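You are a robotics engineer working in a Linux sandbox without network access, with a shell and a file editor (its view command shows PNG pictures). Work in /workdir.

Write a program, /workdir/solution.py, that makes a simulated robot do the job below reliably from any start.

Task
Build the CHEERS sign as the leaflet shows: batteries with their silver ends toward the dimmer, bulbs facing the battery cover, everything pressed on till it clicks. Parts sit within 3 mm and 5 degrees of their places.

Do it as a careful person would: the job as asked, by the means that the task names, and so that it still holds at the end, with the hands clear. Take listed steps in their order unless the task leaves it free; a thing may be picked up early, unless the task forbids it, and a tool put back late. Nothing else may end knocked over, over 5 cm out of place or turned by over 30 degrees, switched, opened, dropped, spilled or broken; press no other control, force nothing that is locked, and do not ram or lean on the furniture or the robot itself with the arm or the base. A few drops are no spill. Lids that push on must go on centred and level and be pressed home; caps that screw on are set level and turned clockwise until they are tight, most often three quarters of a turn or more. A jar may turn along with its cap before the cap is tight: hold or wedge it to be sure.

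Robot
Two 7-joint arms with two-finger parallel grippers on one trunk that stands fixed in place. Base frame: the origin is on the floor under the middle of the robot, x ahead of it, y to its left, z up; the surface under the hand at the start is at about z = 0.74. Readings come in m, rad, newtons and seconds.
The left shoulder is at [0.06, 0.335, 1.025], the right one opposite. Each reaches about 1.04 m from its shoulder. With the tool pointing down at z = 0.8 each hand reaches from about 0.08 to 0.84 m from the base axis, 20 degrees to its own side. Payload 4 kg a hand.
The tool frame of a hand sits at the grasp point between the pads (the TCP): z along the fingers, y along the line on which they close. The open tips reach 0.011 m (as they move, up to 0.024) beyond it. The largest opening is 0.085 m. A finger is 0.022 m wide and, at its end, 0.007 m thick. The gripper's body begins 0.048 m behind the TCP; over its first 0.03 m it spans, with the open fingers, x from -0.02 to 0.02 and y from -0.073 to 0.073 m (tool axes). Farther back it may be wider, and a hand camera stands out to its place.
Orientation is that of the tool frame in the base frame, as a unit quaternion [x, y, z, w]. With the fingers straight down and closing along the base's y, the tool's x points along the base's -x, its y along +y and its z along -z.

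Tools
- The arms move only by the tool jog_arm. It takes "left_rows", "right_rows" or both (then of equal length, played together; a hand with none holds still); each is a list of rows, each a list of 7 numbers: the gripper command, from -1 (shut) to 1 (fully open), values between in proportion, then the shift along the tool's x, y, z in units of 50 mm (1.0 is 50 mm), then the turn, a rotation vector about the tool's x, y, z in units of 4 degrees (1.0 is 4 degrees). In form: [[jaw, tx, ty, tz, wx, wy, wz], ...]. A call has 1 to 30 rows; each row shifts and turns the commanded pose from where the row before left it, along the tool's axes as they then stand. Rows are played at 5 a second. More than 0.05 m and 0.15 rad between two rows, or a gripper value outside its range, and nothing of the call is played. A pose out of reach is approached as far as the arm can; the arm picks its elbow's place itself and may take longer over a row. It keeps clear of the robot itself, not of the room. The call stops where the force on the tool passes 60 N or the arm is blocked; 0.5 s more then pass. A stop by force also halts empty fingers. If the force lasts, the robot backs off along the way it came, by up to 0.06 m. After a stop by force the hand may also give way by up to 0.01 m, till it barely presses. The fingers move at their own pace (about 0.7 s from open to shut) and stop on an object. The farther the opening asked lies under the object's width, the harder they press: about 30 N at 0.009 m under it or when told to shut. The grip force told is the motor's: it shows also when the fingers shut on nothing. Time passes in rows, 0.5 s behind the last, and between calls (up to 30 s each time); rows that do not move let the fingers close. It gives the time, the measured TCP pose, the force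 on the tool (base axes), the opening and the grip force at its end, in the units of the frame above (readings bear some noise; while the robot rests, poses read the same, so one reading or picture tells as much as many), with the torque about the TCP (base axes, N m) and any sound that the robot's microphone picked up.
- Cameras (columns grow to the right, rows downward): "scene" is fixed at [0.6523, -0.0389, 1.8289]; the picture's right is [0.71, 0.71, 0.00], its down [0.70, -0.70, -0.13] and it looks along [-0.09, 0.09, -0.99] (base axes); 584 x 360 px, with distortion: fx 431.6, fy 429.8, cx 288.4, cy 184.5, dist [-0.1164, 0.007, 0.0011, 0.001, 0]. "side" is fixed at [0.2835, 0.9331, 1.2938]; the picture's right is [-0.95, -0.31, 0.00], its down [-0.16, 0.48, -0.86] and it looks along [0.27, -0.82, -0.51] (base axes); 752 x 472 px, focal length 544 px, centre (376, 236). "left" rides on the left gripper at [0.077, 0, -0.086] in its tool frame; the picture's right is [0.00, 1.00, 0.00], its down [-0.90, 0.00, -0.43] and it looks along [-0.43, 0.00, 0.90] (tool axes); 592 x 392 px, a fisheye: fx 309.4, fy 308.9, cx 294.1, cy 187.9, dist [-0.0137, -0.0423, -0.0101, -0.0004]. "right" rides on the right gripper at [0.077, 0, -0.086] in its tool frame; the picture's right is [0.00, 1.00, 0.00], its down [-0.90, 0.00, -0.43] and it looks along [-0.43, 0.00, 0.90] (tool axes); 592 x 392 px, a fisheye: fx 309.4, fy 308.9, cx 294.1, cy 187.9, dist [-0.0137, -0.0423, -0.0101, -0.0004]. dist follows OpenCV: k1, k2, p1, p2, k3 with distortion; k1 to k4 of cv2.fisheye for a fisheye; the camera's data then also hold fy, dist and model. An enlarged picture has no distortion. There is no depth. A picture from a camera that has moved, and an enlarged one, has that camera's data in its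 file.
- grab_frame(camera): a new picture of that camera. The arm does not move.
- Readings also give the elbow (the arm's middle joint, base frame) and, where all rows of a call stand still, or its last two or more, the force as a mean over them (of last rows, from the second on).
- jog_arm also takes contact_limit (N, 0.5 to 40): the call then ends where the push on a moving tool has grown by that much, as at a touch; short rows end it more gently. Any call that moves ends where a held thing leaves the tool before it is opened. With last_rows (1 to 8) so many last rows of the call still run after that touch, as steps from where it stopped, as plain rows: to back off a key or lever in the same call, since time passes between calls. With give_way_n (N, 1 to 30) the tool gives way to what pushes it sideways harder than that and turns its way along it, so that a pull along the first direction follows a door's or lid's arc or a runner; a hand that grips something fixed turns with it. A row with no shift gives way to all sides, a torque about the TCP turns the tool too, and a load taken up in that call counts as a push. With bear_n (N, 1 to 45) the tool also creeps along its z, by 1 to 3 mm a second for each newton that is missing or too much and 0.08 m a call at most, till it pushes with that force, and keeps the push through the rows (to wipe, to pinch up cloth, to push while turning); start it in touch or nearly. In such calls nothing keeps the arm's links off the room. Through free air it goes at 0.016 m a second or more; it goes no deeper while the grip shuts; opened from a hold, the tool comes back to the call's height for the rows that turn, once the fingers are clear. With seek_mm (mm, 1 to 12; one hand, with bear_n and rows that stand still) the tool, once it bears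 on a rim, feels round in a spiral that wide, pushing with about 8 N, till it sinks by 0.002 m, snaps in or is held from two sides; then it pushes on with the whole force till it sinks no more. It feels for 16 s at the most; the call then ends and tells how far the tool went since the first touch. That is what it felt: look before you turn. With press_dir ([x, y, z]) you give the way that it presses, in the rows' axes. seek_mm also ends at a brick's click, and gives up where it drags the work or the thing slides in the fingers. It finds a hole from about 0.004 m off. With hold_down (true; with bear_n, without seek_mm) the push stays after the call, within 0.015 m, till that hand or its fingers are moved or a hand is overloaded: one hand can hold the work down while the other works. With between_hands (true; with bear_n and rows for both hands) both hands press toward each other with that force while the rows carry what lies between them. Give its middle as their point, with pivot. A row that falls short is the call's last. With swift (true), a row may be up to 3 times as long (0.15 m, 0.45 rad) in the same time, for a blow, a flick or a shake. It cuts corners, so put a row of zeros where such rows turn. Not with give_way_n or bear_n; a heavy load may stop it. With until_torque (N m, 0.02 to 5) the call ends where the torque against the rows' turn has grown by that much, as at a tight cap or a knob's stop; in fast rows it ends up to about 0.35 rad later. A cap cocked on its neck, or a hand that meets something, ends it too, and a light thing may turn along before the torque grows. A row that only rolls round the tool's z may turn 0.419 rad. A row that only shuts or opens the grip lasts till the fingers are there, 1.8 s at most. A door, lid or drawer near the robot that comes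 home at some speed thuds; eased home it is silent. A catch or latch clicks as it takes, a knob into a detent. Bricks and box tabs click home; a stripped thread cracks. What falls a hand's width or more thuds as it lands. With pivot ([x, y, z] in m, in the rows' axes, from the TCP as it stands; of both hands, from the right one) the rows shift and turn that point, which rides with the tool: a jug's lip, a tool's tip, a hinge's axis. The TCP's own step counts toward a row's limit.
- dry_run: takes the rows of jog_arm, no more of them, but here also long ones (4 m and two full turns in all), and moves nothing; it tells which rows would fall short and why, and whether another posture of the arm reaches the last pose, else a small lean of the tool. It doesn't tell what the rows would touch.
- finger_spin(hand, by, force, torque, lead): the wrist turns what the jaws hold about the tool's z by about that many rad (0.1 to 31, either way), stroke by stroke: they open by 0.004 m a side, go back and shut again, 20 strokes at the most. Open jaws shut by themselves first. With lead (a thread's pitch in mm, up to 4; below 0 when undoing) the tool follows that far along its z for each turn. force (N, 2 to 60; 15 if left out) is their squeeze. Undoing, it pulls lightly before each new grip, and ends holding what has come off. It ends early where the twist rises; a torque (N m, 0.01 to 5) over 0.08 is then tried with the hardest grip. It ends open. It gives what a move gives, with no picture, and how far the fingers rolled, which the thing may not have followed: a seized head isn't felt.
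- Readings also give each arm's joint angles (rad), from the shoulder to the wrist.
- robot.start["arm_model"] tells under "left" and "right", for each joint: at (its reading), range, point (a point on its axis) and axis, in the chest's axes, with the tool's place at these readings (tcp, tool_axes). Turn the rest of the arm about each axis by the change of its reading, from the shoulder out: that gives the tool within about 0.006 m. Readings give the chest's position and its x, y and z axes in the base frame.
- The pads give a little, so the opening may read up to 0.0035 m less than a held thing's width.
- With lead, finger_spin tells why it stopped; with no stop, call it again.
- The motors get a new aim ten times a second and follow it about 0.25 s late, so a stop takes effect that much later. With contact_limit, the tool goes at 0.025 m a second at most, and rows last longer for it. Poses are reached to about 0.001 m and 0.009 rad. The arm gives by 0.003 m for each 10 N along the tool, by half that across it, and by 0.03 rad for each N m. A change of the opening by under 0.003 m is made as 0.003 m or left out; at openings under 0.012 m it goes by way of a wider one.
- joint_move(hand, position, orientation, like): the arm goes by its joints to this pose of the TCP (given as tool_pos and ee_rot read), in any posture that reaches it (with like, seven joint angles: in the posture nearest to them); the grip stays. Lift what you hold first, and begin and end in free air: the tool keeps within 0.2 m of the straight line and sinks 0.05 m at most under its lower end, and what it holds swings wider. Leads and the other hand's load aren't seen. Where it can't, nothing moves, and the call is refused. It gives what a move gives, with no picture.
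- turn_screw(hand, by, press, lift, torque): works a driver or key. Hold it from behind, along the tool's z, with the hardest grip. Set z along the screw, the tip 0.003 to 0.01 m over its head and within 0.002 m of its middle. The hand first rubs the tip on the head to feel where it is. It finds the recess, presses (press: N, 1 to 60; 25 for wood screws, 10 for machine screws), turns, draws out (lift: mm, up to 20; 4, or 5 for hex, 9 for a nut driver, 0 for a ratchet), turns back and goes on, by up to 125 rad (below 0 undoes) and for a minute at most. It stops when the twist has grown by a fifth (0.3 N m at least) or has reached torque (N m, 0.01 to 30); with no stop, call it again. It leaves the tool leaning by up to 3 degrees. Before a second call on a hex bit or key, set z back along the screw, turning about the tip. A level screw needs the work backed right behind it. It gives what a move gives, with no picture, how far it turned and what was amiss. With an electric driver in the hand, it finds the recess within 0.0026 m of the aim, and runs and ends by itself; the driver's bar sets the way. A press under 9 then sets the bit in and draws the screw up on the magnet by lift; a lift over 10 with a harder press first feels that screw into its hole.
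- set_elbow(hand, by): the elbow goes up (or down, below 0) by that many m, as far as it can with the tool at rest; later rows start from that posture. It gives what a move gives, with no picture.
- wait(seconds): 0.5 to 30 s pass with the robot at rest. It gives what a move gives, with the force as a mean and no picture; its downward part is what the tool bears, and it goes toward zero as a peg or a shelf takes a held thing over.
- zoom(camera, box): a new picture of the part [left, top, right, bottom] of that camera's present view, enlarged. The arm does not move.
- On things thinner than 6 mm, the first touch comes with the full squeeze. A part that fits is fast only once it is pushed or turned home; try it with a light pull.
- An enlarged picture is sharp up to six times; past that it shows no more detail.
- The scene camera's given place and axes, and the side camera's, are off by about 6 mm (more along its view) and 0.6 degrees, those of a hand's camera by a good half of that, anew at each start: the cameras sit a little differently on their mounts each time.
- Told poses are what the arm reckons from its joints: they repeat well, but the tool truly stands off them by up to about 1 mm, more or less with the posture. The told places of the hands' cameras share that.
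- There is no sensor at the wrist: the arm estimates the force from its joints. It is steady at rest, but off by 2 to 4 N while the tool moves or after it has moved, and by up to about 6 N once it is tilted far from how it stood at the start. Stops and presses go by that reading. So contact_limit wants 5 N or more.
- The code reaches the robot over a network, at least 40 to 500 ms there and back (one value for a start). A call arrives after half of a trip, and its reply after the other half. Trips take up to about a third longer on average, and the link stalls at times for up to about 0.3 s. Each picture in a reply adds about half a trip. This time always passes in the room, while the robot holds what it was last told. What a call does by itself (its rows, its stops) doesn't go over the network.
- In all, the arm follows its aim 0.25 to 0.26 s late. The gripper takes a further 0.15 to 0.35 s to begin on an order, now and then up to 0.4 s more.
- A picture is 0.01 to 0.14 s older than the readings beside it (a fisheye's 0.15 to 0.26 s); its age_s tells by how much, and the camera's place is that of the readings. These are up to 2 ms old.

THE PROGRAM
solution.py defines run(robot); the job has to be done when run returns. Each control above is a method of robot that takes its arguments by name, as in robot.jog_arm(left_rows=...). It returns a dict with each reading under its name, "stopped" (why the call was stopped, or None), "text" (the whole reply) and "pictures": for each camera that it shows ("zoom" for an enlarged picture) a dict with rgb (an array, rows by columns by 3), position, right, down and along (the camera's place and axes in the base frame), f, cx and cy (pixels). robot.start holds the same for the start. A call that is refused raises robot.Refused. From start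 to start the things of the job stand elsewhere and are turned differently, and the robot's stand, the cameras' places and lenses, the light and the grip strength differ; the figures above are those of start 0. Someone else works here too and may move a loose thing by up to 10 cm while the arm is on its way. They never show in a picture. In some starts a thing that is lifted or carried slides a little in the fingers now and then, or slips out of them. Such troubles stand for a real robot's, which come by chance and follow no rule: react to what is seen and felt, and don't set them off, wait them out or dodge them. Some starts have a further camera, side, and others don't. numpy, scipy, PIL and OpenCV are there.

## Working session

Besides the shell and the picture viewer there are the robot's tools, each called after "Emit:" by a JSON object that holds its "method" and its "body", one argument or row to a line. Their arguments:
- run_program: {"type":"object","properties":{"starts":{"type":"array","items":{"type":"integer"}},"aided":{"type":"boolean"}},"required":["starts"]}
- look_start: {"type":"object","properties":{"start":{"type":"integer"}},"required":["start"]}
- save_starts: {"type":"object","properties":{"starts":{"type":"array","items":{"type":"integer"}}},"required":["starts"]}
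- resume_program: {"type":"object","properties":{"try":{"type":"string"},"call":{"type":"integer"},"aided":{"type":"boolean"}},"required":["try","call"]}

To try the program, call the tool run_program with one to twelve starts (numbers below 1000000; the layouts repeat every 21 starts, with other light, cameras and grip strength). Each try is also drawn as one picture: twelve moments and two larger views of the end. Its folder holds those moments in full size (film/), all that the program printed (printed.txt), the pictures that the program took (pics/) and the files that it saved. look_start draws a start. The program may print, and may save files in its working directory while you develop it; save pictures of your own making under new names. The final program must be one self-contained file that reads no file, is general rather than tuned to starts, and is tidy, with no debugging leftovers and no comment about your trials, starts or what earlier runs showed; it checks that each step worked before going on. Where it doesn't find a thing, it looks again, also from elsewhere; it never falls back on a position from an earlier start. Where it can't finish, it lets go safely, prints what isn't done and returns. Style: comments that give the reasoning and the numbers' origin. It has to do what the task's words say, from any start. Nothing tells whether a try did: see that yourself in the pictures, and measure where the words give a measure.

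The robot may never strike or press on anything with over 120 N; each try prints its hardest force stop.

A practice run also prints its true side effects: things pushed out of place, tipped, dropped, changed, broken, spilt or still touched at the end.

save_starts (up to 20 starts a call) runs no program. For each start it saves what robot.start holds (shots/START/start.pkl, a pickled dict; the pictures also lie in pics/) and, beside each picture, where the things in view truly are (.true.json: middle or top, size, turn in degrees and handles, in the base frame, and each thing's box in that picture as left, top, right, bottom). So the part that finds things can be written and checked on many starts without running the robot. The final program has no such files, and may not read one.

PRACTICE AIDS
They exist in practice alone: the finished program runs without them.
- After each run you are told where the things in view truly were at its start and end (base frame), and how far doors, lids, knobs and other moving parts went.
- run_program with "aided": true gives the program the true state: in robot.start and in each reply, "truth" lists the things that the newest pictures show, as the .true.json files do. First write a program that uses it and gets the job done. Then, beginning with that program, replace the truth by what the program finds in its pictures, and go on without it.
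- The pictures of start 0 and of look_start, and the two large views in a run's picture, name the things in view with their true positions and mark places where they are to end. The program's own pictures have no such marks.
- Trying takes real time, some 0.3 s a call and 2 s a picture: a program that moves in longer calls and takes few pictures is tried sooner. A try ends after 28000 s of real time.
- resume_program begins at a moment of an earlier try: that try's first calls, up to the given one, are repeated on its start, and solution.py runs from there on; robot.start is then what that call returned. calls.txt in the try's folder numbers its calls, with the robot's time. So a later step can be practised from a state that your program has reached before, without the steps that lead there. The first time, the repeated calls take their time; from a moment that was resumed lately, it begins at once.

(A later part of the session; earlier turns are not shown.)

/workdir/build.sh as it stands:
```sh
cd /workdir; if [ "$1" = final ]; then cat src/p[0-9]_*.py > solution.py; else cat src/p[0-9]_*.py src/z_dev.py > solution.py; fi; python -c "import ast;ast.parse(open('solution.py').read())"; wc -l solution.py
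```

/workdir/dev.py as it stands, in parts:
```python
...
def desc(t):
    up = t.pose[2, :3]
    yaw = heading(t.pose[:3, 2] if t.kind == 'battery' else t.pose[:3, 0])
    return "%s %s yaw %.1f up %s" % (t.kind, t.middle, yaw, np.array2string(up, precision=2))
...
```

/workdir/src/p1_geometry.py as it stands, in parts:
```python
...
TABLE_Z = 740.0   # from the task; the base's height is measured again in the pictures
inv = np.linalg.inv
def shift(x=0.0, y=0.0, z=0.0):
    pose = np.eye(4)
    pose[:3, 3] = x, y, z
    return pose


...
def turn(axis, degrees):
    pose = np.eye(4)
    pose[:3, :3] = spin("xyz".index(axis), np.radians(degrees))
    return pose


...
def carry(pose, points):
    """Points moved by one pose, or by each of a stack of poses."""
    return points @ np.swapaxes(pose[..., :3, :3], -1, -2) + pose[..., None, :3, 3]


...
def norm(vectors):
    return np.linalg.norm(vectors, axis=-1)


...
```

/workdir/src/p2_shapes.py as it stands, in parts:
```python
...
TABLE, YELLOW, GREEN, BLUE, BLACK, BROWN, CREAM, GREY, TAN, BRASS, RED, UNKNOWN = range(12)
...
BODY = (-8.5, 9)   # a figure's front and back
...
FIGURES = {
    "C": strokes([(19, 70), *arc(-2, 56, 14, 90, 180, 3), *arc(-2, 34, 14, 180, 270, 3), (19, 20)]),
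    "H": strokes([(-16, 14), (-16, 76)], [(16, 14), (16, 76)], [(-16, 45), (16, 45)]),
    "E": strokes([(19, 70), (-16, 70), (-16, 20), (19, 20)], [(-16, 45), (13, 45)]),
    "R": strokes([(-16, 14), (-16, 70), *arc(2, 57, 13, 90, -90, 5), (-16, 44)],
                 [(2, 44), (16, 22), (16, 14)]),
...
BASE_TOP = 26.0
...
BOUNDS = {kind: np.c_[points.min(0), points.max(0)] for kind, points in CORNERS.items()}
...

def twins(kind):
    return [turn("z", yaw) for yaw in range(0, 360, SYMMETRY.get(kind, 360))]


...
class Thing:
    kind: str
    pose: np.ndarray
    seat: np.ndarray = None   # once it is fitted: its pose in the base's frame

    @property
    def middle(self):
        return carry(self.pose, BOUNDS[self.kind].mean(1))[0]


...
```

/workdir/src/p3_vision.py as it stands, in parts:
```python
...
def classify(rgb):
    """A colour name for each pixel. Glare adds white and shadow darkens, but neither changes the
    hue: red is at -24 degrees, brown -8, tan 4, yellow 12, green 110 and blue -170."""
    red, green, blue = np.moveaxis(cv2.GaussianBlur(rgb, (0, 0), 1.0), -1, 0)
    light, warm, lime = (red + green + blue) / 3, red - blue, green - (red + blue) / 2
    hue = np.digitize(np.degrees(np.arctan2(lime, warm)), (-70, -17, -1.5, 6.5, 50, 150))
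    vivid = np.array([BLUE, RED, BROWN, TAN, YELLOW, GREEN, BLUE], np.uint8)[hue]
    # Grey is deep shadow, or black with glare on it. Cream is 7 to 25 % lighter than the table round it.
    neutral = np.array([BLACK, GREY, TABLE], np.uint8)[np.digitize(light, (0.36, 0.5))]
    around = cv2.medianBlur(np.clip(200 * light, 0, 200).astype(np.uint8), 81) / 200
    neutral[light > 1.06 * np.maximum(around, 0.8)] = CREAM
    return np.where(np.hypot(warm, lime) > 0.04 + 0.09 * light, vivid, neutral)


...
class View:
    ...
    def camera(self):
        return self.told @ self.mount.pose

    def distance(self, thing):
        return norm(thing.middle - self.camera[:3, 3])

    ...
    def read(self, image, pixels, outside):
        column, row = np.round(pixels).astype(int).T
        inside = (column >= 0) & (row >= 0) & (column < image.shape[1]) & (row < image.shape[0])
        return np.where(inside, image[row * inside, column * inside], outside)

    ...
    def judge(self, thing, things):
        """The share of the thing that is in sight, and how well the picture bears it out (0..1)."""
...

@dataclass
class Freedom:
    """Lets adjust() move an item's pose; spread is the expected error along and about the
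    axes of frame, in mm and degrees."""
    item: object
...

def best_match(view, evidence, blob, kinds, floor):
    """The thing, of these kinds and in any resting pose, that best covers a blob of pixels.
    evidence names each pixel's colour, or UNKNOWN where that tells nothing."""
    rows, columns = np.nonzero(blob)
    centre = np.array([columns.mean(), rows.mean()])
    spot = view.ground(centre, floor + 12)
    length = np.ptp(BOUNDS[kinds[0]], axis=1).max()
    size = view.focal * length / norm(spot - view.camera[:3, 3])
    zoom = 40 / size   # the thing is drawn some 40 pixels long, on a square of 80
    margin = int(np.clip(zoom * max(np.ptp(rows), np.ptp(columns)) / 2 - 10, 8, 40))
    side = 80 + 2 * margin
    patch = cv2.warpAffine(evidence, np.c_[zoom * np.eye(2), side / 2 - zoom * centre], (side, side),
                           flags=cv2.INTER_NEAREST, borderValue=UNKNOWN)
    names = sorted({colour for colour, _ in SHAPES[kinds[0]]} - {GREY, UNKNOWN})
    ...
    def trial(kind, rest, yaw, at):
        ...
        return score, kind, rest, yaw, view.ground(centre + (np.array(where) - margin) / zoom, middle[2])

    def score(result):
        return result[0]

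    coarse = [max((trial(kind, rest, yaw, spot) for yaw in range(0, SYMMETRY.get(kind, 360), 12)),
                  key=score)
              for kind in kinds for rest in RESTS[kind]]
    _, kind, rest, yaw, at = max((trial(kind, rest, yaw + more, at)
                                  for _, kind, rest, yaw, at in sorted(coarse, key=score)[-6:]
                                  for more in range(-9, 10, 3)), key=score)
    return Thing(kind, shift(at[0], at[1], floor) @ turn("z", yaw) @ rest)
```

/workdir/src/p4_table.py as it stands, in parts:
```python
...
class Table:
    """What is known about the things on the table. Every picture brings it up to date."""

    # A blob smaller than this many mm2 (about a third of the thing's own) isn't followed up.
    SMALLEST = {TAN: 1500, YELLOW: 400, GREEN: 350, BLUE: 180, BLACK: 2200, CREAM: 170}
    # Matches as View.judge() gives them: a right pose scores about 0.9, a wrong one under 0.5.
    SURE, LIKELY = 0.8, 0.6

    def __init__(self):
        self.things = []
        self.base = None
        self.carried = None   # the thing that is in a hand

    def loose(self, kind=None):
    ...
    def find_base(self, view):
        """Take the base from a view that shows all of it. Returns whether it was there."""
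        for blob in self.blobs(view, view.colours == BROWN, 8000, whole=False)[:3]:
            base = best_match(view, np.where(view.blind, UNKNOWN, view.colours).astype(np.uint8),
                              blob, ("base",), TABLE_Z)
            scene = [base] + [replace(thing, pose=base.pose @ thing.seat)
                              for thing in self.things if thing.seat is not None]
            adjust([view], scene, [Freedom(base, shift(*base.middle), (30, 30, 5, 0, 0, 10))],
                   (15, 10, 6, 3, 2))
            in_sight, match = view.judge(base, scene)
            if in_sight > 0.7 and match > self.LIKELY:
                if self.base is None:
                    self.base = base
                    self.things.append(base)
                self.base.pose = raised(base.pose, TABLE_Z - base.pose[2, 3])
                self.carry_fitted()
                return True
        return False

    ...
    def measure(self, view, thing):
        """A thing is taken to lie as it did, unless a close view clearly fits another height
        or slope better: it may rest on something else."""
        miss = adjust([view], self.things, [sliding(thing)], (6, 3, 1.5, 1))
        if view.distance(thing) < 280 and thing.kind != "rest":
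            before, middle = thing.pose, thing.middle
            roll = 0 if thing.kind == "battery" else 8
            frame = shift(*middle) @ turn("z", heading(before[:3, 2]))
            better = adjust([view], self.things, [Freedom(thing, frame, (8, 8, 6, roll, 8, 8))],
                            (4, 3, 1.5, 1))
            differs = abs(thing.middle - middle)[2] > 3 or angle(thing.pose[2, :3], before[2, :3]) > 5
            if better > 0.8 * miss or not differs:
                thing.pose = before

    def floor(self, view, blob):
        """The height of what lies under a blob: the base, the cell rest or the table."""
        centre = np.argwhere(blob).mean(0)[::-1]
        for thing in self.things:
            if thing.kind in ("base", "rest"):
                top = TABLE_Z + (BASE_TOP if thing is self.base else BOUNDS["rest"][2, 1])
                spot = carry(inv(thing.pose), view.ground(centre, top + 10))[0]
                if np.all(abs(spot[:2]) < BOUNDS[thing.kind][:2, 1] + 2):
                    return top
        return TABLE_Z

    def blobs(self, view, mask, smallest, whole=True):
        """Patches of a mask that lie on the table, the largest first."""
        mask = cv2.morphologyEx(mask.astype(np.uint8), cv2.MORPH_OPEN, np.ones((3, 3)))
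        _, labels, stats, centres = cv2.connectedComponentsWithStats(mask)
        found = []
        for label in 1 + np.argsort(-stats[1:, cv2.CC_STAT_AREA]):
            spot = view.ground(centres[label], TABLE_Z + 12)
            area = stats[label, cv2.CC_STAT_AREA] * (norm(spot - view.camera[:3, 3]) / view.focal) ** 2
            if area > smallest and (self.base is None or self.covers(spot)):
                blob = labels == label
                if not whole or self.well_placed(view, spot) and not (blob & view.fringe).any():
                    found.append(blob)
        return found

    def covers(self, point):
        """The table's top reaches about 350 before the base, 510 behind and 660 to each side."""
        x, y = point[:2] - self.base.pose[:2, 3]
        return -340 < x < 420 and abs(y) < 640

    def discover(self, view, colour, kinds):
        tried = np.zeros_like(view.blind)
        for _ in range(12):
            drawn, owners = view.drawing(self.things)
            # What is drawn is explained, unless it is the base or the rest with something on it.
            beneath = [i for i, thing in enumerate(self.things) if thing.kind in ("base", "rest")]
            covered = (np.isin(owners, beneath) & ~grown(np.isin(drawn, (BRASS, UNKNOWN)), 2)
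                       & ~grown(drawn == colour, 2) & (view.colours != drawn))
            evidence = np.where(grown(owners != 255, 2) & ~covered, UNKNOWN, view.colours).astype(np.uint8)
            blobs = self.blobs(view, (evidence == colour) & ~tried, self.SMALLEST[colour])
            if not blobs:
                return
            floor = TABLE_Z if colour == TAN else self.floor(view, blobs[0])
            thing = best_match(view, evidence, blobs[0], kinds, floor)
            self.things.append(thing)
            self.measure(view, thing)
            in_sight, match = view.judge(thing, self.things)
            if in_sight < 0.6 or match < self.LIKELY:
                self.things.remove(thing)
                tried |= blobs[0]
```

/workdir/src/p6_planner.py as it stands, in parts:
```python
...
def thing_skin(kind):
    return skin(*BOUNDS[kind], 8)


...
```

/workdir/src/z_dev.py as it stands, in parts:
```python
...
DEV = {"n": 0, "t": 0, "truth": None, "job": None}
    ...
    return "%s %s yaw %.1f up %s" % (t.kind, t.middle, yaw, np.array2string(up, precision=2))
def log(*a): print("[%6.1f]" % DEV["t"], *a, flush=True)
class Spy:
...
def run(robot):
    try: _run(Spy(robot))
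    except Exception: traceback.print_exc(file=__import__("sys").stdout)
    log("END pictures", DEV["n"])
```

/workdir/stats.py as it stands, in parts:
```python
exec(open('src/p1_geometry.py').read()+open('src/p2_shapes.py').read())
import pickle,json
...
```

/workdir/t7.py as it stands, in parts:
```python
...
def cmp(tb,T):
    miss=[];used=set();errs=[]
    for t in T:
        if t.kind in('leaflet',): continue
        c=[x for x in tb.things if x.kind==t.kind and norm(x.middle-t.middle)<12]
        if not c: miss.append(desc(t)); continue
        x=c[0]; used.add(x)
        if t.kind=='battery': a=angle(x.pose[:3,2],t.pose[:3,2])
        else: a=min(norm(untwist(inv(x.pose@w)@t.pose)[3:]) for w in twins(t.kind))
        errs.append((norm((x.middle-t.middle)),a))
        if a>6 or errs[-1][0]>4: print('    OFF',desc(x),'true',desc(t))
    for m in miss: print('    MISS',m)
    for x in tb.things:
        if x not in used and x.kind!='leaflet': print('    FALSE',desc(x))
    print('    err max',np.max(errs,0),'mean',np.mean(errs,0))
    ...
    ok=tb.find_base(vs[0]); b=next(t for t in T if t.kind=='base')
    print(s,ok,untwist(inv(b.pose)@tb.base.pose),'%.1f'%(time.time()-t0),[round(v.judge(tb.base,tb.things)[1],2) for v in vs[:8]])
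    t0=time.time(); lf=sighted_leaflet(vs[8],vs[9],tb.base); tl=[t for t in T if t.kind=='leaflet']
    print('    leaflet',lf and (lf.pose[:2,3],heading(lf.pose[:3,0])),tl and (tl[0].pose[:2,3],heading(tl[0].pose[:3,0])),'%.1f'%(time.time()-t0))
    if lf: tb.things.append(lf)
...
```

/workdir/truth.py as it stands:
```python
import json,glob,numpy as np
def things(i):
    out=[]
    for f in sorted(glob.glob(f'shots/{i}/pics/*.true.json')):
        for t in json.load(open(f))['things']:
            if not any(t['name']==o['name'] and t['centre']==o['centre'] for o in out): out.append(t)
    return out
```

View /workdir/v/a.png

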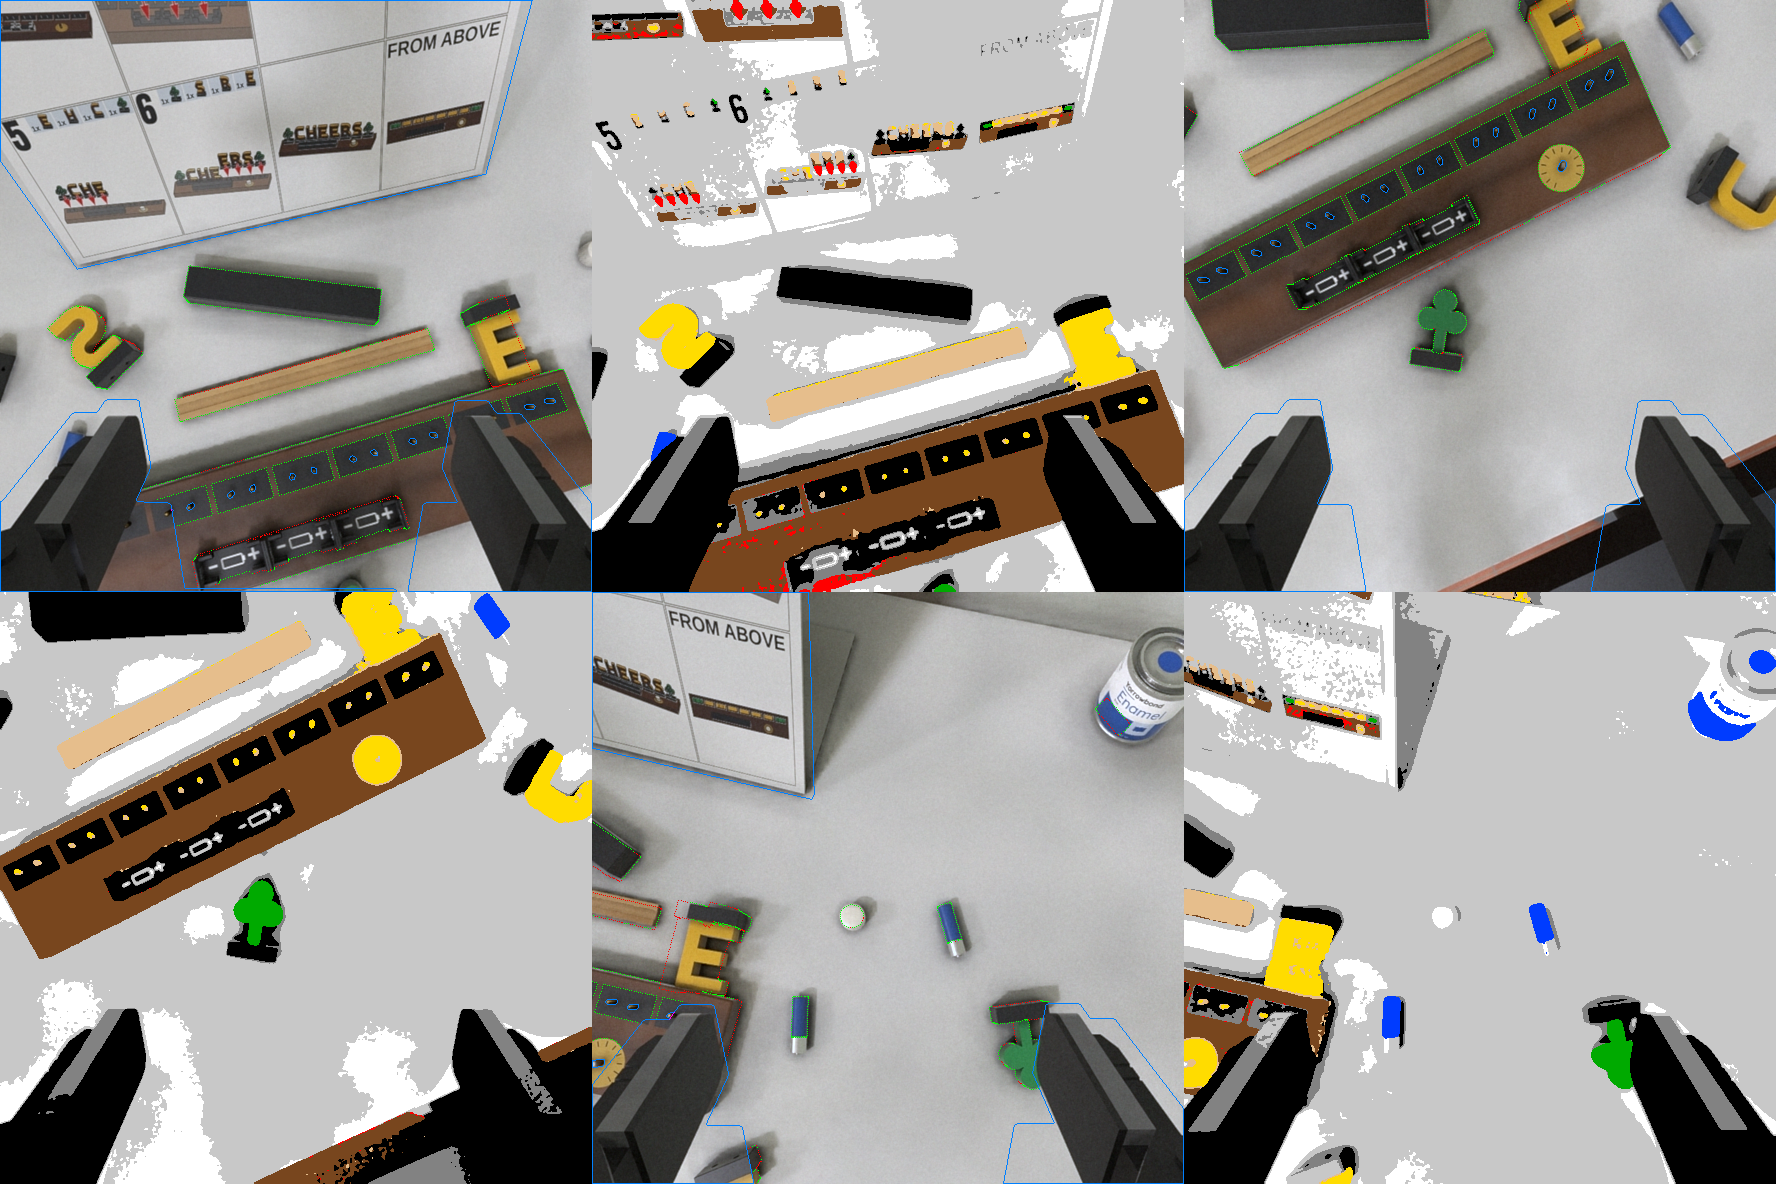

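```bash
cd /workdir && python - <<'EOF'
s=open('src/p3_vision.py').read()
s=s.replace('''    vivid = np.array([BLUE, RED, BROWN, TAN, YELLOW, GREEN, BLUE], np.uint8)[hue]
''','''    vivid = np.array([BLUE, RED, BROWN, TAN, YELLOW, GREEN, BLUE], np.uint8)[hue]
    # Yellow has to be strong, since a letter also tints the table in its gaps.
    strength = np.array([0.15, 0.4, 0.09, 0.25, 0.4, 0.15, 0.15])[hue]
''').replace("> 0.04 + 0.09 * light, vivid","> 0.04 + strength * light, vivid")
s=s.replace('''

@dataclass
class Freedom''','''
    def silver_ridge(self, pose):
        """How much lighter than both its flanks a battery's silver end is: 0.1 to 1 if it is
        there, and about 0 for the bare table, even in a shadow."""
        across = np.cross(pose[:3, 2], pose[:3, 3] - self.camera[:3, 3])
        offsets = np.arange(-9, 9.1, 0.5)[:, None] * across / norm(across)
        grid = np.array([self.pixels(pose[:3, 3] + z * pose[:3, 2] + offsets) for z in range(14, 23)])
        if self.read(self.blind, grid[:, 10:-10].reshape(-1, 2), True).any():
            return np.nan
        light = np.log(np.median(cv2.remap(self.rgb.mean(2), grid.astype(np.float32), None, cv2.INTER_LINEAR,
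                                           borderMode=cv2.BORDER_REPLICATE), 0) + 0.03)
        flanks = np.maximum(np.minimum.accumulate(light), np.minimum.accumulate(light[::-1])[::-1])
        return (light - flanks)[7:-7].max()

    def right_way_round(self, thing):
        """For the kinds in REVERSALS: 1 if the marking is where the pose has it, -1 if it is on
        the other side, 0 if this view doesn't tell."""
        if thing.kind == "battery":
            lead = self.silver_ridge(thing.pose) - self.silver_ridge(thing.pose @ REVERSALS["battery"])
            return int(lead > 0.06) - int(lead < -0.06)
        # A figure's back is plain, while bulbs dot its front.
        eye = carry(inv(thing.pose), self.camera[:3, 3])[0] - (0, 0, 45)
        facing = -eye[1] / norm(eye)
        face = np.array([(x, BODY[int(facing < 0)], z) for x, z in BULB_LINES[thing.kind]])
        pixels = self.pixels(face, thing.pose)
        if abs(facing) < 0.3 or self.read(self.blind, pixels, True).mean() > 0.3:
            return 0
        own = self.read(self.colours, pixels, UNKNOWN) == FIGURES[thing.kind][0][0]
        dotted = 1 - own[~self.read(self.blind, pixels, True)].mean()
        return int(np.sign(facing)) * (int(dotted > 0.15) - int(dotted < 0.05))


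@dataclass
class Freedom''')
s=s.replace('''def best_match(view, evidence, blob, kinds, floor):
    """The thing, of these kinds and in any resting pose, that best covers a blob of pixels.
''','''def best_matches(view, evidence, blob, kinds, floor):
    """Things of these kinds, in any resting pose, that cover a blob of pixels; the best first.
''')
a=s.index('    _, kind, rest, yaw, at = max((trial')
s=s[:a]+'''    fine = [max((trial(kind, rest, yaw + more, at) for more in range(-9, 10, 3)), key=score)
            for _, kind, rest, yaw, at in sorted(coarse, key=score)[-6:]]
    return [Thing(kind, shift(at[0], at[1], floor) @ turn("z", yaw) @ rest)
            for _, kind, rest, yaw, at in sorted(fine, key=score, reverse=True)]


'''
open('src/p3_vision.py','w').write(s)

s=open('src/p2_shapes.py').read()
s=s.replace('''

def twins(kind):''','''# Reversed like this, a thing has the same outline, but its silver end or its bulbs change sides.
REVERSALS = {"battery": shift(z=-13.7) @ turn("x", 180), "H": turn("z", 180), "shamrock": turn("z", 180)}
BULB_LINES = {"H": [(x, z) for x in (-16, 16) for z in range(20, 71, 2)],
              "shamrock": [(x + dx, z + dz) for x, z in ((-12, 44.5), (12, 44.5), (0, 62.5))
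                           for dx in (-3, 0, 3) for dz in (-3, 0, 3)]}


def twins(kind):''')
s=s.replace('''its pose in the base's frame

''','''its pose in the base's frame
    sided: float = 0          # how firmly pictures have told it from its reversal

''')
open('src/p2_shapes.py','w').write(s)

s=open('src/p4_table.py').read()
s=s.replace('''            base = best_match(view, np.where(view.blind, UNKNOWN, view.colours).astype(np.uint8),
                              blob, ("base",), TABLE_Z)''','''            base = best_matches(view, np.where(view.blind, UNKNOWN, view.colours).astype(np.uint8),
                                blob, ("base",), TABLE_Z)[0]''')
s=s.replace('''    # A blob smaller than this many mm2 (about a third of the thing's own) isn't followed up.
    SMALLEST = {TAN: 1500, YELLOW: 400, GREEN: 350, BLUE: 180, BLACK: 2200, CREAM: 170}
''','''    # The least and greatest area, in mm2, of a blob that is followed up: from about a third of
    # the thing's own, to several things in a heap. Large cream blobs are just light on the table.
    AREAS = {TAN: (1500, 9000), YELLOW: (400, 15000), GREEN: (350, 6000), BLUE: (180, 2500),
             BLACK: (2200, 16000), CREAM: (170, 700)}
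''')
s=s.replace("view.colours == BROWN, 8000, whole","view.colours == BROWN, (8000, 70000), whole")
s=s.replace("def blobs(self, view, mask, smallest, whole","def blobs(self, view, mask, areas, whole").replace("if area > smallest and","if areas[0] < area < areas[1] and")
s=s.replace("self.SMALLEST[colour]","self.AREAS[colour]")
s=s.replace('''"""The table's top reaches about 350 before the base, 510 behind and 660 to each side."""''','''"""The table's top reaches about 350 before the base and 660 to each side. What stands
        more than 380 behind it is out of reach, and no part of the kit."""''').replace("x < 420 and","x < 380 and")
a=s.index('            thing = best_match(view, evidence, blobs[0]')
s=s[:a]+'''            best, best_match = None, self.LIKELY
            for thing in best_matches(view, evidence, blobs[0], kinds, floor)[:4]:
                self.things.append(thing)
                self.measure(view, thing)
                in_sight, match = view.judge(thing, self.things)
                self.things.remove(thing)
                if in_sight > 0.6 and match > best_match:
                    best, best_match = thing, match
                if best_match > 0.88:
                    break
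            if best:
                self.things.append(best)
            else:
                tried |= blobs[0]


'''
s=s.replace('''                thing.pose = before

    def floor''','''                thing.pose = before
        if thing.kind in REVERSALS:   # the nearer a view, the more its word counts
            thing.sided += view.right_way_round(thing) * (200 / view.distance(thing)) ** 2
            if thing.sided < 0:
                thing.pose, thing.sided = thing.pose @ REVERSALS[thing.kind], -thing.sided

    def floor''')
open('src/p4_table.py','w').write(s)
s=open('t7.py').read()
s=s.replace("""[round(v.judge(tb.base,tb.things)[1],2) for v in vs[:8]])""",""")""").replace("    print('    leaflet'","    0 and print('    leaflet'").replace("if a>6 or errs[-1][0]>4","if a>6 or errs[-1][0]>5").replace("errs.append(","JJ.append(x.sided) if x.kind in REVERSALS and x.sided==0 and print('unsided',desc(x)) else 0; errs.append(")
s=s.replace("if x not in used and x.kind!='leaflet': print('    FALSE',desc(x))","if x not in used and x.kind!='leaflet': print('    FALSE',desc(x))").replace("def cmp","JJ=[]\ndef cmp")
open('t7.py','w').write(s)
EOF
export OMP_NUM_THREADS=1; (python t7.py "ST[:6]" > /tmp/a.txt &  python t7.py "ST[6:]" > /tmp/b.txt; wait); cat /tmp/a.txt /tmp/b.txt
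```

```text
1 True [-0.34  0.24  0.    0.    0.   -0.01] 0.2
    t 10.1
    err max [3.8  5.01] mean [1.77 0.77]
2 True [ 0.32  0.15  0.    0.    0.   -0.13] 0.2
    t 10.4
    err max [2.32 4.64] mean [1.28 0.69]
3 True [-0.35 -0.59  0.    0.    0.    0.12] 0.2
    t 10.1
    err max [4.   5.75] mean [2.02 0.86]
4 True [-0.63 -0.05  0.    0.    0.    0.12] 0.2
    v15 lost knob [442.25   0.65 748.6 ] yaw -11.2 up [0. 0. 1.] [0.96 0.78]
    t 10.8
    err max [3.74 4.33] mean [1.75 0.67]
6 True [-0.6   1.32  0.    0.    0.   -0.12] 0.2
    v16 lost knob [ 703.47 -158.37  748.6 ] yaw -8.0 up [0. 0. 1.] [0. 0.]
    t 10.3
    err max [2.03 5.74] mean [1.26 0.78]
7 True [ 0.3   0.75  0.    0.    0.   -0.15] 0.2
    t 9.9
    OFF battery [701.3  125.12 747.  ] yaw 5.7 up [-1.  0.  0.] true battery [699.65 122.96 754.  ] yaw 6.0 up [-1.  0.  0.]
    MISS shamrock [ 388.04 -129.97  751.  ] yaw -56.0 up [ 0.    1.   -0.03]
    err max [7.51 1.4 ] mean [1.65 0.38]
8 True [ 0.94 -0.1   0.    0.    0.    0.04] 0.2
    t 8.9
    OFF battery [690.18 291.57 747.  ] yaw -152.9 up [-1.  0.  0.] true battery [685.31 288.16 754.  ] yaw -153.0 up [-1.  0.  0.]
    MISS E [ 670. -231.  751.] yaw 62.0 up [ 0.    1.   -0.03]
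    err max [9.18 2.37] mean [2.56 0.51]
9 True [ 1.12  0.79  0.    0.    0.   -0.24] 0.2
    t 8.6
    MISS R [410. 405. 751.] yaw 78.0 up [ 0.    1.   -0.03]
    err max [2.21 3.32] mean [1.49 0.86]
10 True [ 0.28  0.9   0.    0.    0.   -0.26] 0.2
    t 9.8
    OFF cover [803.16  51.73 751.5 ] yaw 76.3 up [0. 0. 1.] true cover [800.  56. 751.] yaw 77.0 up [0. 0. 1.]
    err max [5.34 1.94] mean [1.43 0.53]
11 True [ 0.18  0.64  0.    0.    0.   -0.39] 0.2
    v15 lost knob [325.21   7.33 748.6 ] yaw -2.3 up [0. 0. 1.] [1.   0.77]
    t 10.8
    err max [3.21 4.29] mean [1.59 0.59]
12 True [-0.23  1.94  0.    0.    0.   -0.15] 0.2
    t 10.7
    err max [3.05 2.73] mean [1.76 0.43]
```

```bash
cd /workdir && python - <<'EOF'
s=open('src/p4_table.py').read()
a=s.index('    def floor(self'); b=s.index('    def blobs(self')
s=s[:a]+'''    def settle(self, view, thing):
        """A thing that would reach into the base or the cell rest lies on top of it, so it is
        that much nearer along the line of sight."""
        for support in self.things:
            if support.kind in ("base", "rest") and thing.kind != "rest":
                points = carry(inv(support.pose) @ thing.pose, thing_skin(thing.kind))
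                if (abs(points[:, :2]) < BOUNDS[support.kind][:2, 1] - 3).all(1).mean() > 0.12:
                    line = view.camera[:3, 3] - thing.middle
                    top = BASE_TOP if support is self.base else BOUNDS["rest"][2, 1]
                    thing.pose = shift(*line * max(top - points[:, 2].min(), 0) / line[2]) @ thing.pose

'''+s[b:]
s=s.replace('''            floor = TABLE_Z if colour == TAN else self.floor(view, blobs[0])
''','').replace("kinds, floor)[:4]:\n                self.things.append(thing)","kinds)[:4]:\n                self.settle(view, thing)\n                self.things.append(thing)").replace('("base",), TABLE_Z)[0]','("base",))[0]')
s=s.replace('''            self.measure(view, thing)
            match = view''','''            self.settle(view, thing)
            self.measure(view, thing)
            match = view''')
open('src/p4_table.py','w').write(s)
s=open('src/p3_vision.py').read()
s=s.replace("blob, kinds, floor)","blob, kinds)").replace("floor + 12","TABLE_Z + 12").replace("at[1], floor)","at[1], TABLE_Z)")
open('src/p3_vision.py','w').write(s)
s=open('src/z_dev.py').read()
s=s.replace('''def log(*a): print("[%6.1f]" % DEV["t"], *a, flush=True)''','''LOG = open("log.txt", "w"); _print = print
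def log(*a): _print("[%6.1f]" % DEV["t"], *a, flush=True, file=LOG)
def print(*a): log("!!", *a); _print("[%.0f]" % DEV["t"], *a)''')
s=s.replace('''    log("END pictures", DEV["n"])''','''    print("END pictures", DEV["n"])''')
open('src/z_dev.py','w').write(s)
EOF
grep -n floor src/p*.py; export OMP_NUM_THREADS=1; python t7.py "[7,8]"; sh build.sh
```

```text
7 True [ 0.3   0.75  0.    0.    0.   -0.15] 0.2
    t 9.0
    MISS shamrock [ 388.04 -129.97  751.  ] yaw -56.0 up [ 0.    1.   -0.03]
    err max [2.11 1.4 ] mean [1.26 0.39]
8 True [ 0.94 -0.1   0.    0.    0.    0.04] 0.2
    t 8.0
    MISS E [ 670. -231.  751.] yaw 62.0 up [ 0.    1.   -0.03]
    err max [4.08 2.37] mean [2.14 0.5 ]
1667 solution.py
```

Emit:
{"method": "run_program", "body": {
  "starts": [0],
  "aided": true
}}

```text
start 0: the program ran to its end; ended at 747 s after 360 calls; force stops 0; side effects: none; picture: runs/009_start0/film.png
truly, at the start (base frame, m): battery middle [0.633, 0.06, 0.747], turned -111.0 degrees; battery middle [0.577, 0.435, 0.747], turned 123.0 degrees; battery middle [0.438, 0.148, 0.747], turned -66.0 degrees; battery cover middle [0.729, 0.032, 0.751], turned 100.0 degrees; dimmer knob middle [0.463, 0.076, 0.749], turned 169.0 degrees; shamrock middle [0.475, -0.129, 0.751], turned -91.0 degrees; c letter middle [0.428, -0.022, 0.751], turned 163.0 degrees; h letter middle [0.661, 0.315, 0.751], turned -93.0 degrees; e letter middle [0.721, 0.402, 0.751], turned 33.0 degrees; e letter middle [0.58, -0.291, 0.751], turned -113.0 degrees; r letter middle [0.596, 0.516, 0.751], turned 72.0 degrees; s letter middle [0.423, 0.298, 0.751], turned -56.0 degrees; shamrock middle [0.345, -0.157, 0.751], turned 93.0 degrees; sign base middle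 [0.555, 0.15, 0.762], turned -90.0 degrees; cell rest middle [0.665, 0.15, 0.743], turned -90.0 degrees
truly, at the end (base frame, m): battery middle [0.416, 0.144, 0.747], turned -120.0 degrees; battery middle [0.376, 0.188, 0.747], turned 60.0 degrees; battery middle [0.531, 0.251, 0.777], turned -90.0 degrees; battery cover middle [0.729, 0.032, 0.751], turned 100.0 degrees; dimmer knob middle [0.463, 0.076, 0.749], turned 169.0 degrees; shamrock middle [0.475, -0.129, 0.751], turned -91.0 degrees; c letter middle [0.428, -0.022, 0.751], turned 163.0 degrees; h letter middle [0.661, 0.315, 0.751], turned -93.0 degrees; e letter middle [0.721, 0.402, 0.751], turned 33.0 degrees; e letter middle [0.58, -0.291, 0.751], turned -113.0 degrees; r letter middle [0.596, 0.516, 0.751], turned 72.0 degrees; s letter middle [0.423, 0.298, 0.751], turned -56.0 degrees; shamrock middle [0.345, -0.157, 0.751], turned 93.0 degrees; sign base middle [0.555, 0.15, 0.762], turned -90.0 degrees
[139] Setback: the battery lies otherwise than was thought
[144] Setback: the battery lies otherwise than was thought
[186] Setback: the battery lies otherwise than was thought
[227] Setback: the battery lies otherwise than was thought
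[251] Setback: the spot is taken, or the part has slid too far in the fingers
[328] Setback: the fingers did not close on the battery as they should
[334] Setback: the battery lies otherwise than was thought
[374] Setback: the battery lies otherwise than was thought
[416] Setback: the battery lies otherwise than was thought
[456] Setback: the battery lies otherwise than was thought
[496] Setback: the battery lies otherwise than was thought
[537] Setback: the battery lies otherwise than was thought
[541] Setback: the battery lies otherwise than was thought
[577] Setback: the battery lies otherwise than was thought
[658] Setback: the battery lies otherwise than was thought
[700] Setback: the battery lies otherwise than was thought
[743] Setback: the battery lies otherwise than was thought
[743] Not fitted: battery, battery, cover, knob, shamrock, C, H, E, E, R, S, shamrock
[747] END pictures 63
```

```bash
cd /workdir; cut -c1-190 runs/009_start0/log.txt | sed -n 1,130p
```

```text
[  46.1] calibrated right [ 3.71  0.04 -3.66  0.19  0.06  0.43] base [554.7 150.1 762.5] yaw -90.0 up [0. 0. 1.]
[  78.5] calibrated left [ 1.66  2.14 -6.54  0.09 -0.05  0.11] base [555.  148.1 762.5] yaw -90.1 up [0. 0. 1.]
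[  94.5] leaflet [827.3 157.3 740. ] -92.0078622790873
[ 104.8]    v11  + new battery [632.9  59.5 747. ] yaw -111.4 up [-1.  0. -0.] 1.00 0.94
[ 104.8]    v11  + new rest [665. 148. 743.] yaw 89.9 up [0. 0. 1.] 1.00 0.74
[ 104.8]    v11  + new cover [729.4  29.8 751.5] yaw 100.1 up [0. 0. 1.] 1.00 0.77
[ 108.6]    v12  + new R [595.6 514.  750.6] yaw 72.5 up [ 0.    1.   -0.03] 1.00 0.89
[ 108.6]    v12  + new E [721.7 399.6 750.6] yaw 33.1 up [ 0.    1.   -0.03] 1.00 0.88
[ 108.6]    v12  + new battery [576.5 431.5 747. ] yaw 123.0 up [-1.  0.  0.] 1.00 0.94
[ 118.8]    v14  + new C [428.1 -24.4 750.6] yaw 163.3 up [ 0.    1.   -0.03] 1.00 0.86
[ 118.8]    v14  + new shamrock [ 475.2 -132.   750.7] yaw -90.8 up [-0.    1.   -0.03] 1.00 0.94
[ 118.8]    v14  + new battery [437.5 147.2 747. ] yaw -66.4 up [-1.  0.  0.] 1.00 0.96
[ 118.8]    v14  + new knob [462.8  74.1 748.6] yaw -10.1 up [0. 0. 1.] 1.00 0.91
[ 125.5]    v15  + new E [ 580.5 -292.8  750.6] yaw -113.0 up [ 0.    1.   -0.03] 1.00 0.90
[ 125.5]    v15  + new shamrock [ 345.1 -157.5  750.7] yaw 92.3 up [-0.    1.   -0.03] 1.00 0.92
[ 130.8] TAKE left battery [437.5 147.2 747. ] yaw -66.4 up [-1.  0.  0.] pinch 0 slant 0 lean 0 open 28
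[ 138.1]       ~ jog_arm {} left joints allow a turn about the tool's z of: [3.316, -4.887]
[ 139.2]    v17  base True [2.  0.3 0.  0.  0.  0. ] 0.19 0.66
[ 139.2]    v17  * moved battery [437.  148.8 743.6] yaw -66.1 up [-1.    0.    0.02] [-0.5  1.7 -3.4]
[ 139.2]    v17  - lost knob [463.   74.7 755.6] yaw -7.1 up [-0.01  0.    1.  ]
[ 139.2]    v17  + new knob [463.   74.7 755.6] yaw 3.2 up [-0.01  0.    1.  ] 1.00 0.75
[ 139.2] !! Setback: the battery lies otherwise than was thought
[ 139.2] TAKE left battery [577.8 431.  747. ] yaw 122.6 up [-1.  0.  0.] pinch 0 slant 8 lean 0 open 28
[ 143.1]       ~ jog_arm {} left joints allow a turn about the tool's z of: [2.618, -4.887]
[ 144.2]    v18  * moved battery [576.  433.9 743.9] yaw 122.4 up [-1.   -0.    0.03] [-1.8  2.9 -3.1]
[ 144.2] !! Setback: the battery lies otherwise than was thought
[ 144.2] TAKE left battery [437.  148.8 743.6] yaw -66.1 up [-1.    0.    0.02] pinch 6 slant 1 lean -1 open 64
[ 151.2]       ~ jog_arm {} left joints allow a turn about the tool's z of: [1.92, -6.283]
[ 152.3]    v19  base True [-1.5  3.1  0.   0.   0.   0.6] 0.15 0.95
[ 152.3]    v19  * moved battery [439.9 147.7 743.6] yaw -66.3 up [-1.    0.    0.02] [ 2.9 -1.1  0. ]
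[ 152.3]    v19  * moved knob [458.8  76.6 755.6] yaw 2.1 up [-0.01  0.    1.  ] [-4.3  1.9  0. ]
[ 153.7]       ~ jog_arm {} left joints allow a turn about the tool's z of: [1.92, -6.283]
[ 154.5]       ~ jog_arm {} left joints allow a turn about the tool's z of: [1.745, -6.283]
[ 160.5]       ~ jog_arm {'contact_limit': 6} left joints allow a turn about the tool's z of: [1.745, -6.283]
[ 160.5]       lower h -0.2 False err [ 0.2 -1. ] [ 0.3  0.2 -0.3]
[ 162.4]       ~ jog_arm {} left joints allow a turn about the tool's z of: [1.745, -6.283]
[ 164.2]       ~ jog_arm {} left joints allow a turn about the tool's z of: [1.745, -6.283]
[ 164.2]  PUT battery [404.1 227.8 747. ] yaw -60.0 up [-1.  0.  0.]
[ 166.7]    v20  grip [ 0.5 -0.9 20.6] d [ 0.7 -0.9 -1.1] [-0.  -0.3  0. ] 0.80 0.92 w 50.0
[ 167.9]       ~ jog_arm {} left joints allow a turn about the tool's z of: [1.92, -6.283]
[ 174.3]       ~ jog_arm {'contact_limit': 6} left joints allow a turn about the tool's z of: [1.92, -6.283]
[ 174.3]       lower h 2.7 False err [ 0.1 -0.7] [-0.2 -0.2 -0. ]
[ 176.0]       ~ jog_arm {} left joints allow a turn about the tool's z of: [1.92, -6.283]
[ 177.8]       ~ jog_arm {} left joints allow a turn about the tool's z of: [1.92, -6.283]
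[ 177.8] TAKE left battery [404.1 227.8 747. ] yaw -60.0 up [-1.  0.  0.] pinch 0 slant 0 lean 0 open 28
[ 184.6]       ~ jog_arm {} left joints allow a turn about the tool's z of: [3.491, -5.061]
[ 185.8]    v21  - lost battery [402.9 226.7 747. ] yaw -59.5 up [-1.  0.  0.]
[ 185.8]    v21  + new battery [396.4 224.6 743.1] yaw -60.2 up [-1.   -0.    0.01] 1.00 0.96
[ 185.8] !! Setback: the battery lies otherwise than was thought
[ 185.8] TAKE left battery [396.4 224.6 743.1] yaw -60.2 up [-1.   -0.    0.01] pinch 6 slant 1 lean -1 open 64
[ 193.6]       ~ jog_arm {} left joints allow a turn about the tool's z of: [1.92, -6.283]
[ 194.7]    v22  * moved battery [399.8 223.9 743.1] yaw -60.4 up [-1.   -0.    0.01] [ 3.3 -0.7  0. ]
[ 196.0]       ~ jog_arm {} left joints allow a turn about the tool's z of: [1.92, -6.283]
[ 196.8]       ~ jog_arm {} left joints allow a turn about the tool's z of: [1.92, -6.283]
[ 202.8]       ~ jog_arm {'contact_limit': 6} left joints allow a turn about the tool's z of: [1.92, -6.283]
[ 202.8]       lower h -0.1 False err [-0.2 -0.7] [-0.   0.3  0.1]
[ 204.5]       ~ jog_arm {} left joints allow a turn about the tool's z of: [1.92, -6.283]
[ 206.4]       ~ jog_arm {} left joints allow a turn about the tool's z of: [1.92, -6.283]
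[ 206.4]  PUT battery [406.4 229.4 747. ] yaw -60.0 up [-1.  0.  0.]
[ 208.4]    v23  grip [-0.2 -0.7 20.4] d [ 0.3 -0.7 -1.4] [-0.  -0.4  0. ] 0.76 0.93 w 50.0
[ 209.8]       ~ jog_arm {} left joints allow a turn about the tool's z of: [1.92, -6.283]
[ 216.2]       ~ jog_arm {'contact_limit': 6} left joints allow a turn about the tool's z of: [1.92, -6.283]
[ 216.2]       lower h 2.0 False err [ 0.2 -0.3] [ 0.1 -0.3  0.1]
[ 217.4]       ~ jog_arm {} left joints allow a turn about the tool's z of: [1.92, -6.283]
[ 219.2]       ~ jog_arm {} left joints allow a turn about the tool's z of: [1.92, -6.283]
[ 219.2] TAKE left battery [406.4 229.4 747. ] yaw -60.0 up [-1.  0.  0.] pinch 0 slant 0 lean 0 open 28
[ 226.0]       ~ jog_arm {} left joints allow a turn about the tool's z of: [3.491, -5.061]
[ 227.1]    v24  * moved battery [399.6 227.9 743.6] yaw -60.1 up [-1.   -0.    0.01] [-6.8 -1.4 -3.4]
[ 227.1] !! Setback: the battery lies otherwise than was thought
[ 227.1] TAKE left battery [399.6 227.9 743.6] yaw -60.1 up [-1.   -0.    0.01] pinch 6 slant 1 lean 1 open 64
[ 234.9]       ~ jog_arm {} left joints allow a turn about the tool's z of: [5.061, -3.491]
[ 236.0]    v25  + new S [423.9 295.6 750.6] yaw -55.8 up [ 0.    1.   -0.03] 1.00 0.85
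[ 238.6]       ~ jog_arm {} left joints allow a turn about the tool's z of: [5.061, -3.491]
[ 239.4]       ~ jog_arm {} left joints allow a turn about the tool's z of: [5.061, -3.491]
[ 245.4]       ~ jog_arm {'contact_limit': 6} left joints allow a turn about the tool's z of: [5.061, -3.491]
[ 245.4]       lower h 0.1 False err [0.  1.6] [0.1 0.1 0. ]
[ 247.1]       ~ jog_arm {} left joints allow a turn about the tool's z of: [5.061, -3.491]
[ 249.0]       ~ jog_arm {} left joints allow a turn about the tool's z of: [5.061, -3.491]
[ 249.0]  PUT battery [406.2 229.4 747. ] yaw -60.0 up [-1.  0.  0.]
[ 251.0]    v26  base True [ 0.  0.  0.  0.  0. -0.] 0.09 0.63
[ 251.0]    v26  grip [-0.1  1.3 20.1] d [ 0.8  1.3 -2. ] [ 0.  -0.6  0. ] 0.76 0.94 w 50.0
[ 251.0] !! Setback: the spot is taken, or the part has slid too far in the fingers
[ 251.0]  PUT battery [376.2 229.4 747. ] yaw -60.0 up [-1.  0.  0.]
[ 254.3]    v27  grip [ 0.7  1.1 19.1] d [ 0.7 -0.2 -1. ] [ 0.  -0.4 -0. ] 0.72 0.94 w 50.0
[ 255.8]       ~ jog_arm {} left joints allow a turn about the tool's z of: [5.236, -3.491]
[ 262.3]       ~ jog_arm {'contact_limit': 6} left joints allow a turn about the tool's z of: [5.236, -3.491] / stopped in row 29 (left hand): the force on the tool changed by as much as was
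[ 262.3]       lower h 3.9 False err [-0.   0.9] [-0.   0.   0.1]
[ 263.7]       ~ jog_arm {} left joints allow a turn about the tool's z of: [5.236, -3.491]
[ 265.6]       ~ jog_arm {} left joints allow a turn about the tool's z of: [5.236, -3.491]
[ 265.6] TAKE left battery [376.2 229.4 747. ] yaw -60.0 up [-1.  0.  0.] pinch 0 slant 0 lean 0 open 28
[ 272.3]       ~ jog_arm {} left joints allow a turn about the tool's z of: [6.283, -1.92]
[ 273.4]    v28  * moved battery [382.1 232.8 747. ] yaw -60.6 up [-1.  0.  0.] [6.  3.4 0. ]
[ 275.4]       ~ jog_arm {} left joints allow a turn about the tool's z of: [6.283, -1.92]
[ 276.2]       ~ jog_arm {} left joints allow a turn about the tool's z of: [6.283, -1.92]
[ 282.3]       ~ jog_arm {'contact_limit': 6} left joints allow a turn about the tool's z of: [6.283, -1.92]
[ 282.3]       lower h -0.1 False err [-0.7 -1. ] [ 0.1 -0.2  0.1]
[ 283.5]       ~ jog_arm {} left joints allow a turn about the tool's z of: [6.283, -1.92]
[ 285.3]       ~ jog_arm {} left joints allow a turn about the tool's z of: [6.283, -1.92]
[ 285.3]  FIT battery
[ 289.1]    v29  grip [ 0.5  0.4 18.7] d [-0.1  0.4 -0.2] [ 0.  -0.4  0. ] 0.44 0.96 w 14.0
[ 290.6]       ~ jog_arm {} left joints allow a turn about the tool's z of: [5.76, -2.269]
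[ 294.6]       ~ jog_arm {'contact_limit': 6} left joints allow a turn about the tool's z of: [5.76, -2.269]
[ 294.6]       lower h 0.0 False err [-0.2 -0.1] [ 0.   0.  -0.1]
[ 295.8]    v30  grip [ 0.6  0.6 18.6] d [ 0.1  0.3 -0. ] [ 0.  -0.1  0. ] 0.44 0.96 w 14.0
[ 296.9]       ~ jog_arm {} left joints allow a turn about the tool's z of: [5.76, -2.269]
[ 299.7]       ~ jog_arm {'contact_limit': 6} left joints allow a turn about the tool's z of: [5.76, -2.269] / stopped in row 10 (left hand): the force on the tool changed by as much as was 
[ 299.7]       lower h 4.5 False err [0.4 0.3] [-0.1  0.  -0. ]
[ 302.3]       ~ jog_arm {'bear_n': 25} left joints allow a turn about the tool's z of: [5.76, -2.269] / heard: snap
[ 302.3]       press 25 {} True [ 0.7 -0.  -1.5]
[ 304.3]       ~ jog_arm {} left joints allow a turn about the tool's z of: [5.76, -2.269]
[ 306.1]       ~ jog_arm {} left joints allow a turn about the tool's z of: [5.76, -2.269]
[ 307.2]    v31  seated? [0.2 0.1 0.6] [ 0.  0. -0.] 0.74 0.93
[ 307.2] TAKE left battery [633.6  61.7 747. ] yaw -109.9 up [-1.  0. -0.] pinch 7 slant 10 lean -6 open 64
[ 315.5]       ~ jog_arm {} left joints allow a turn about the tool's z of: [3.316, -3.142]
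[ 318.0]       ~ jog_arm {} left joints allow a turn about the tool's z of: [3.316, -3.142]
[ 318.9]       ~ jog_arm {} left joints allow a turn about the tool's z of: [3.316, -3.142]
[ 324.6]       ~ jog_arm {'contact_limit': 6} left joints allow a turn about the tool's z of: [3.491, -3.142]
[ 324.6]       lower h 1.5 False err [-1.  -0.3] [ 0.1 -0.1  0.1]
[ 326.8]       ~ jog_arm {} left joints allow a turn about the tool's z of: [3.491, -3.142] / stopped in row 1 (left hand): the held thing left the tool; the commanded pose is now the measur
[ 328.4]       ~ jog_arm {} left joints allow a turn about the tool's z of: [3.491, -3.142]
[ 328.4] !! Setback: the fingers did not close on the battery as they should
[ 329.9]       ~ jog_arm {} left joints allow a turn about the tool's z of: [3.316, -3.142]
[ 329.9] TAKE left battery [633.1  59.8 747. ] yaw -111.2 up [-1.  0. -0.] pinch 7 slant 10 lean -6 open 64
[ 332.5]       ~ jog_arm {} left joints allow a turn about the tool's z of: [3.316, -3.142]
[ 333.6]    v33  - lost battery [629.8  60.7 747. ] yaw -108.1 up [-1.  0. -0.]
[ 333.6]    v33  + new battery [635.5  77.8 747. ] yaw -108.7 up [-1.  0.  0.] 1.00 0.87
[ 333.6] !! Setback: the battery lies otherwise than was thought
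[ 333.6] TAKE left battery [635.5  77.8 747. ] yaw -108.7 up [-1.  0.  0.] pinch 7 slant 0 lean 0 open 64
[ 337.9]       ~ jog_arm {} left joints allow a turn about the tool's z of: [3.491, -3.316]
[ 340.7]       ~ jog_arm {} left joints allow a turn about the tool's z of: [3.491, -3.316]
```

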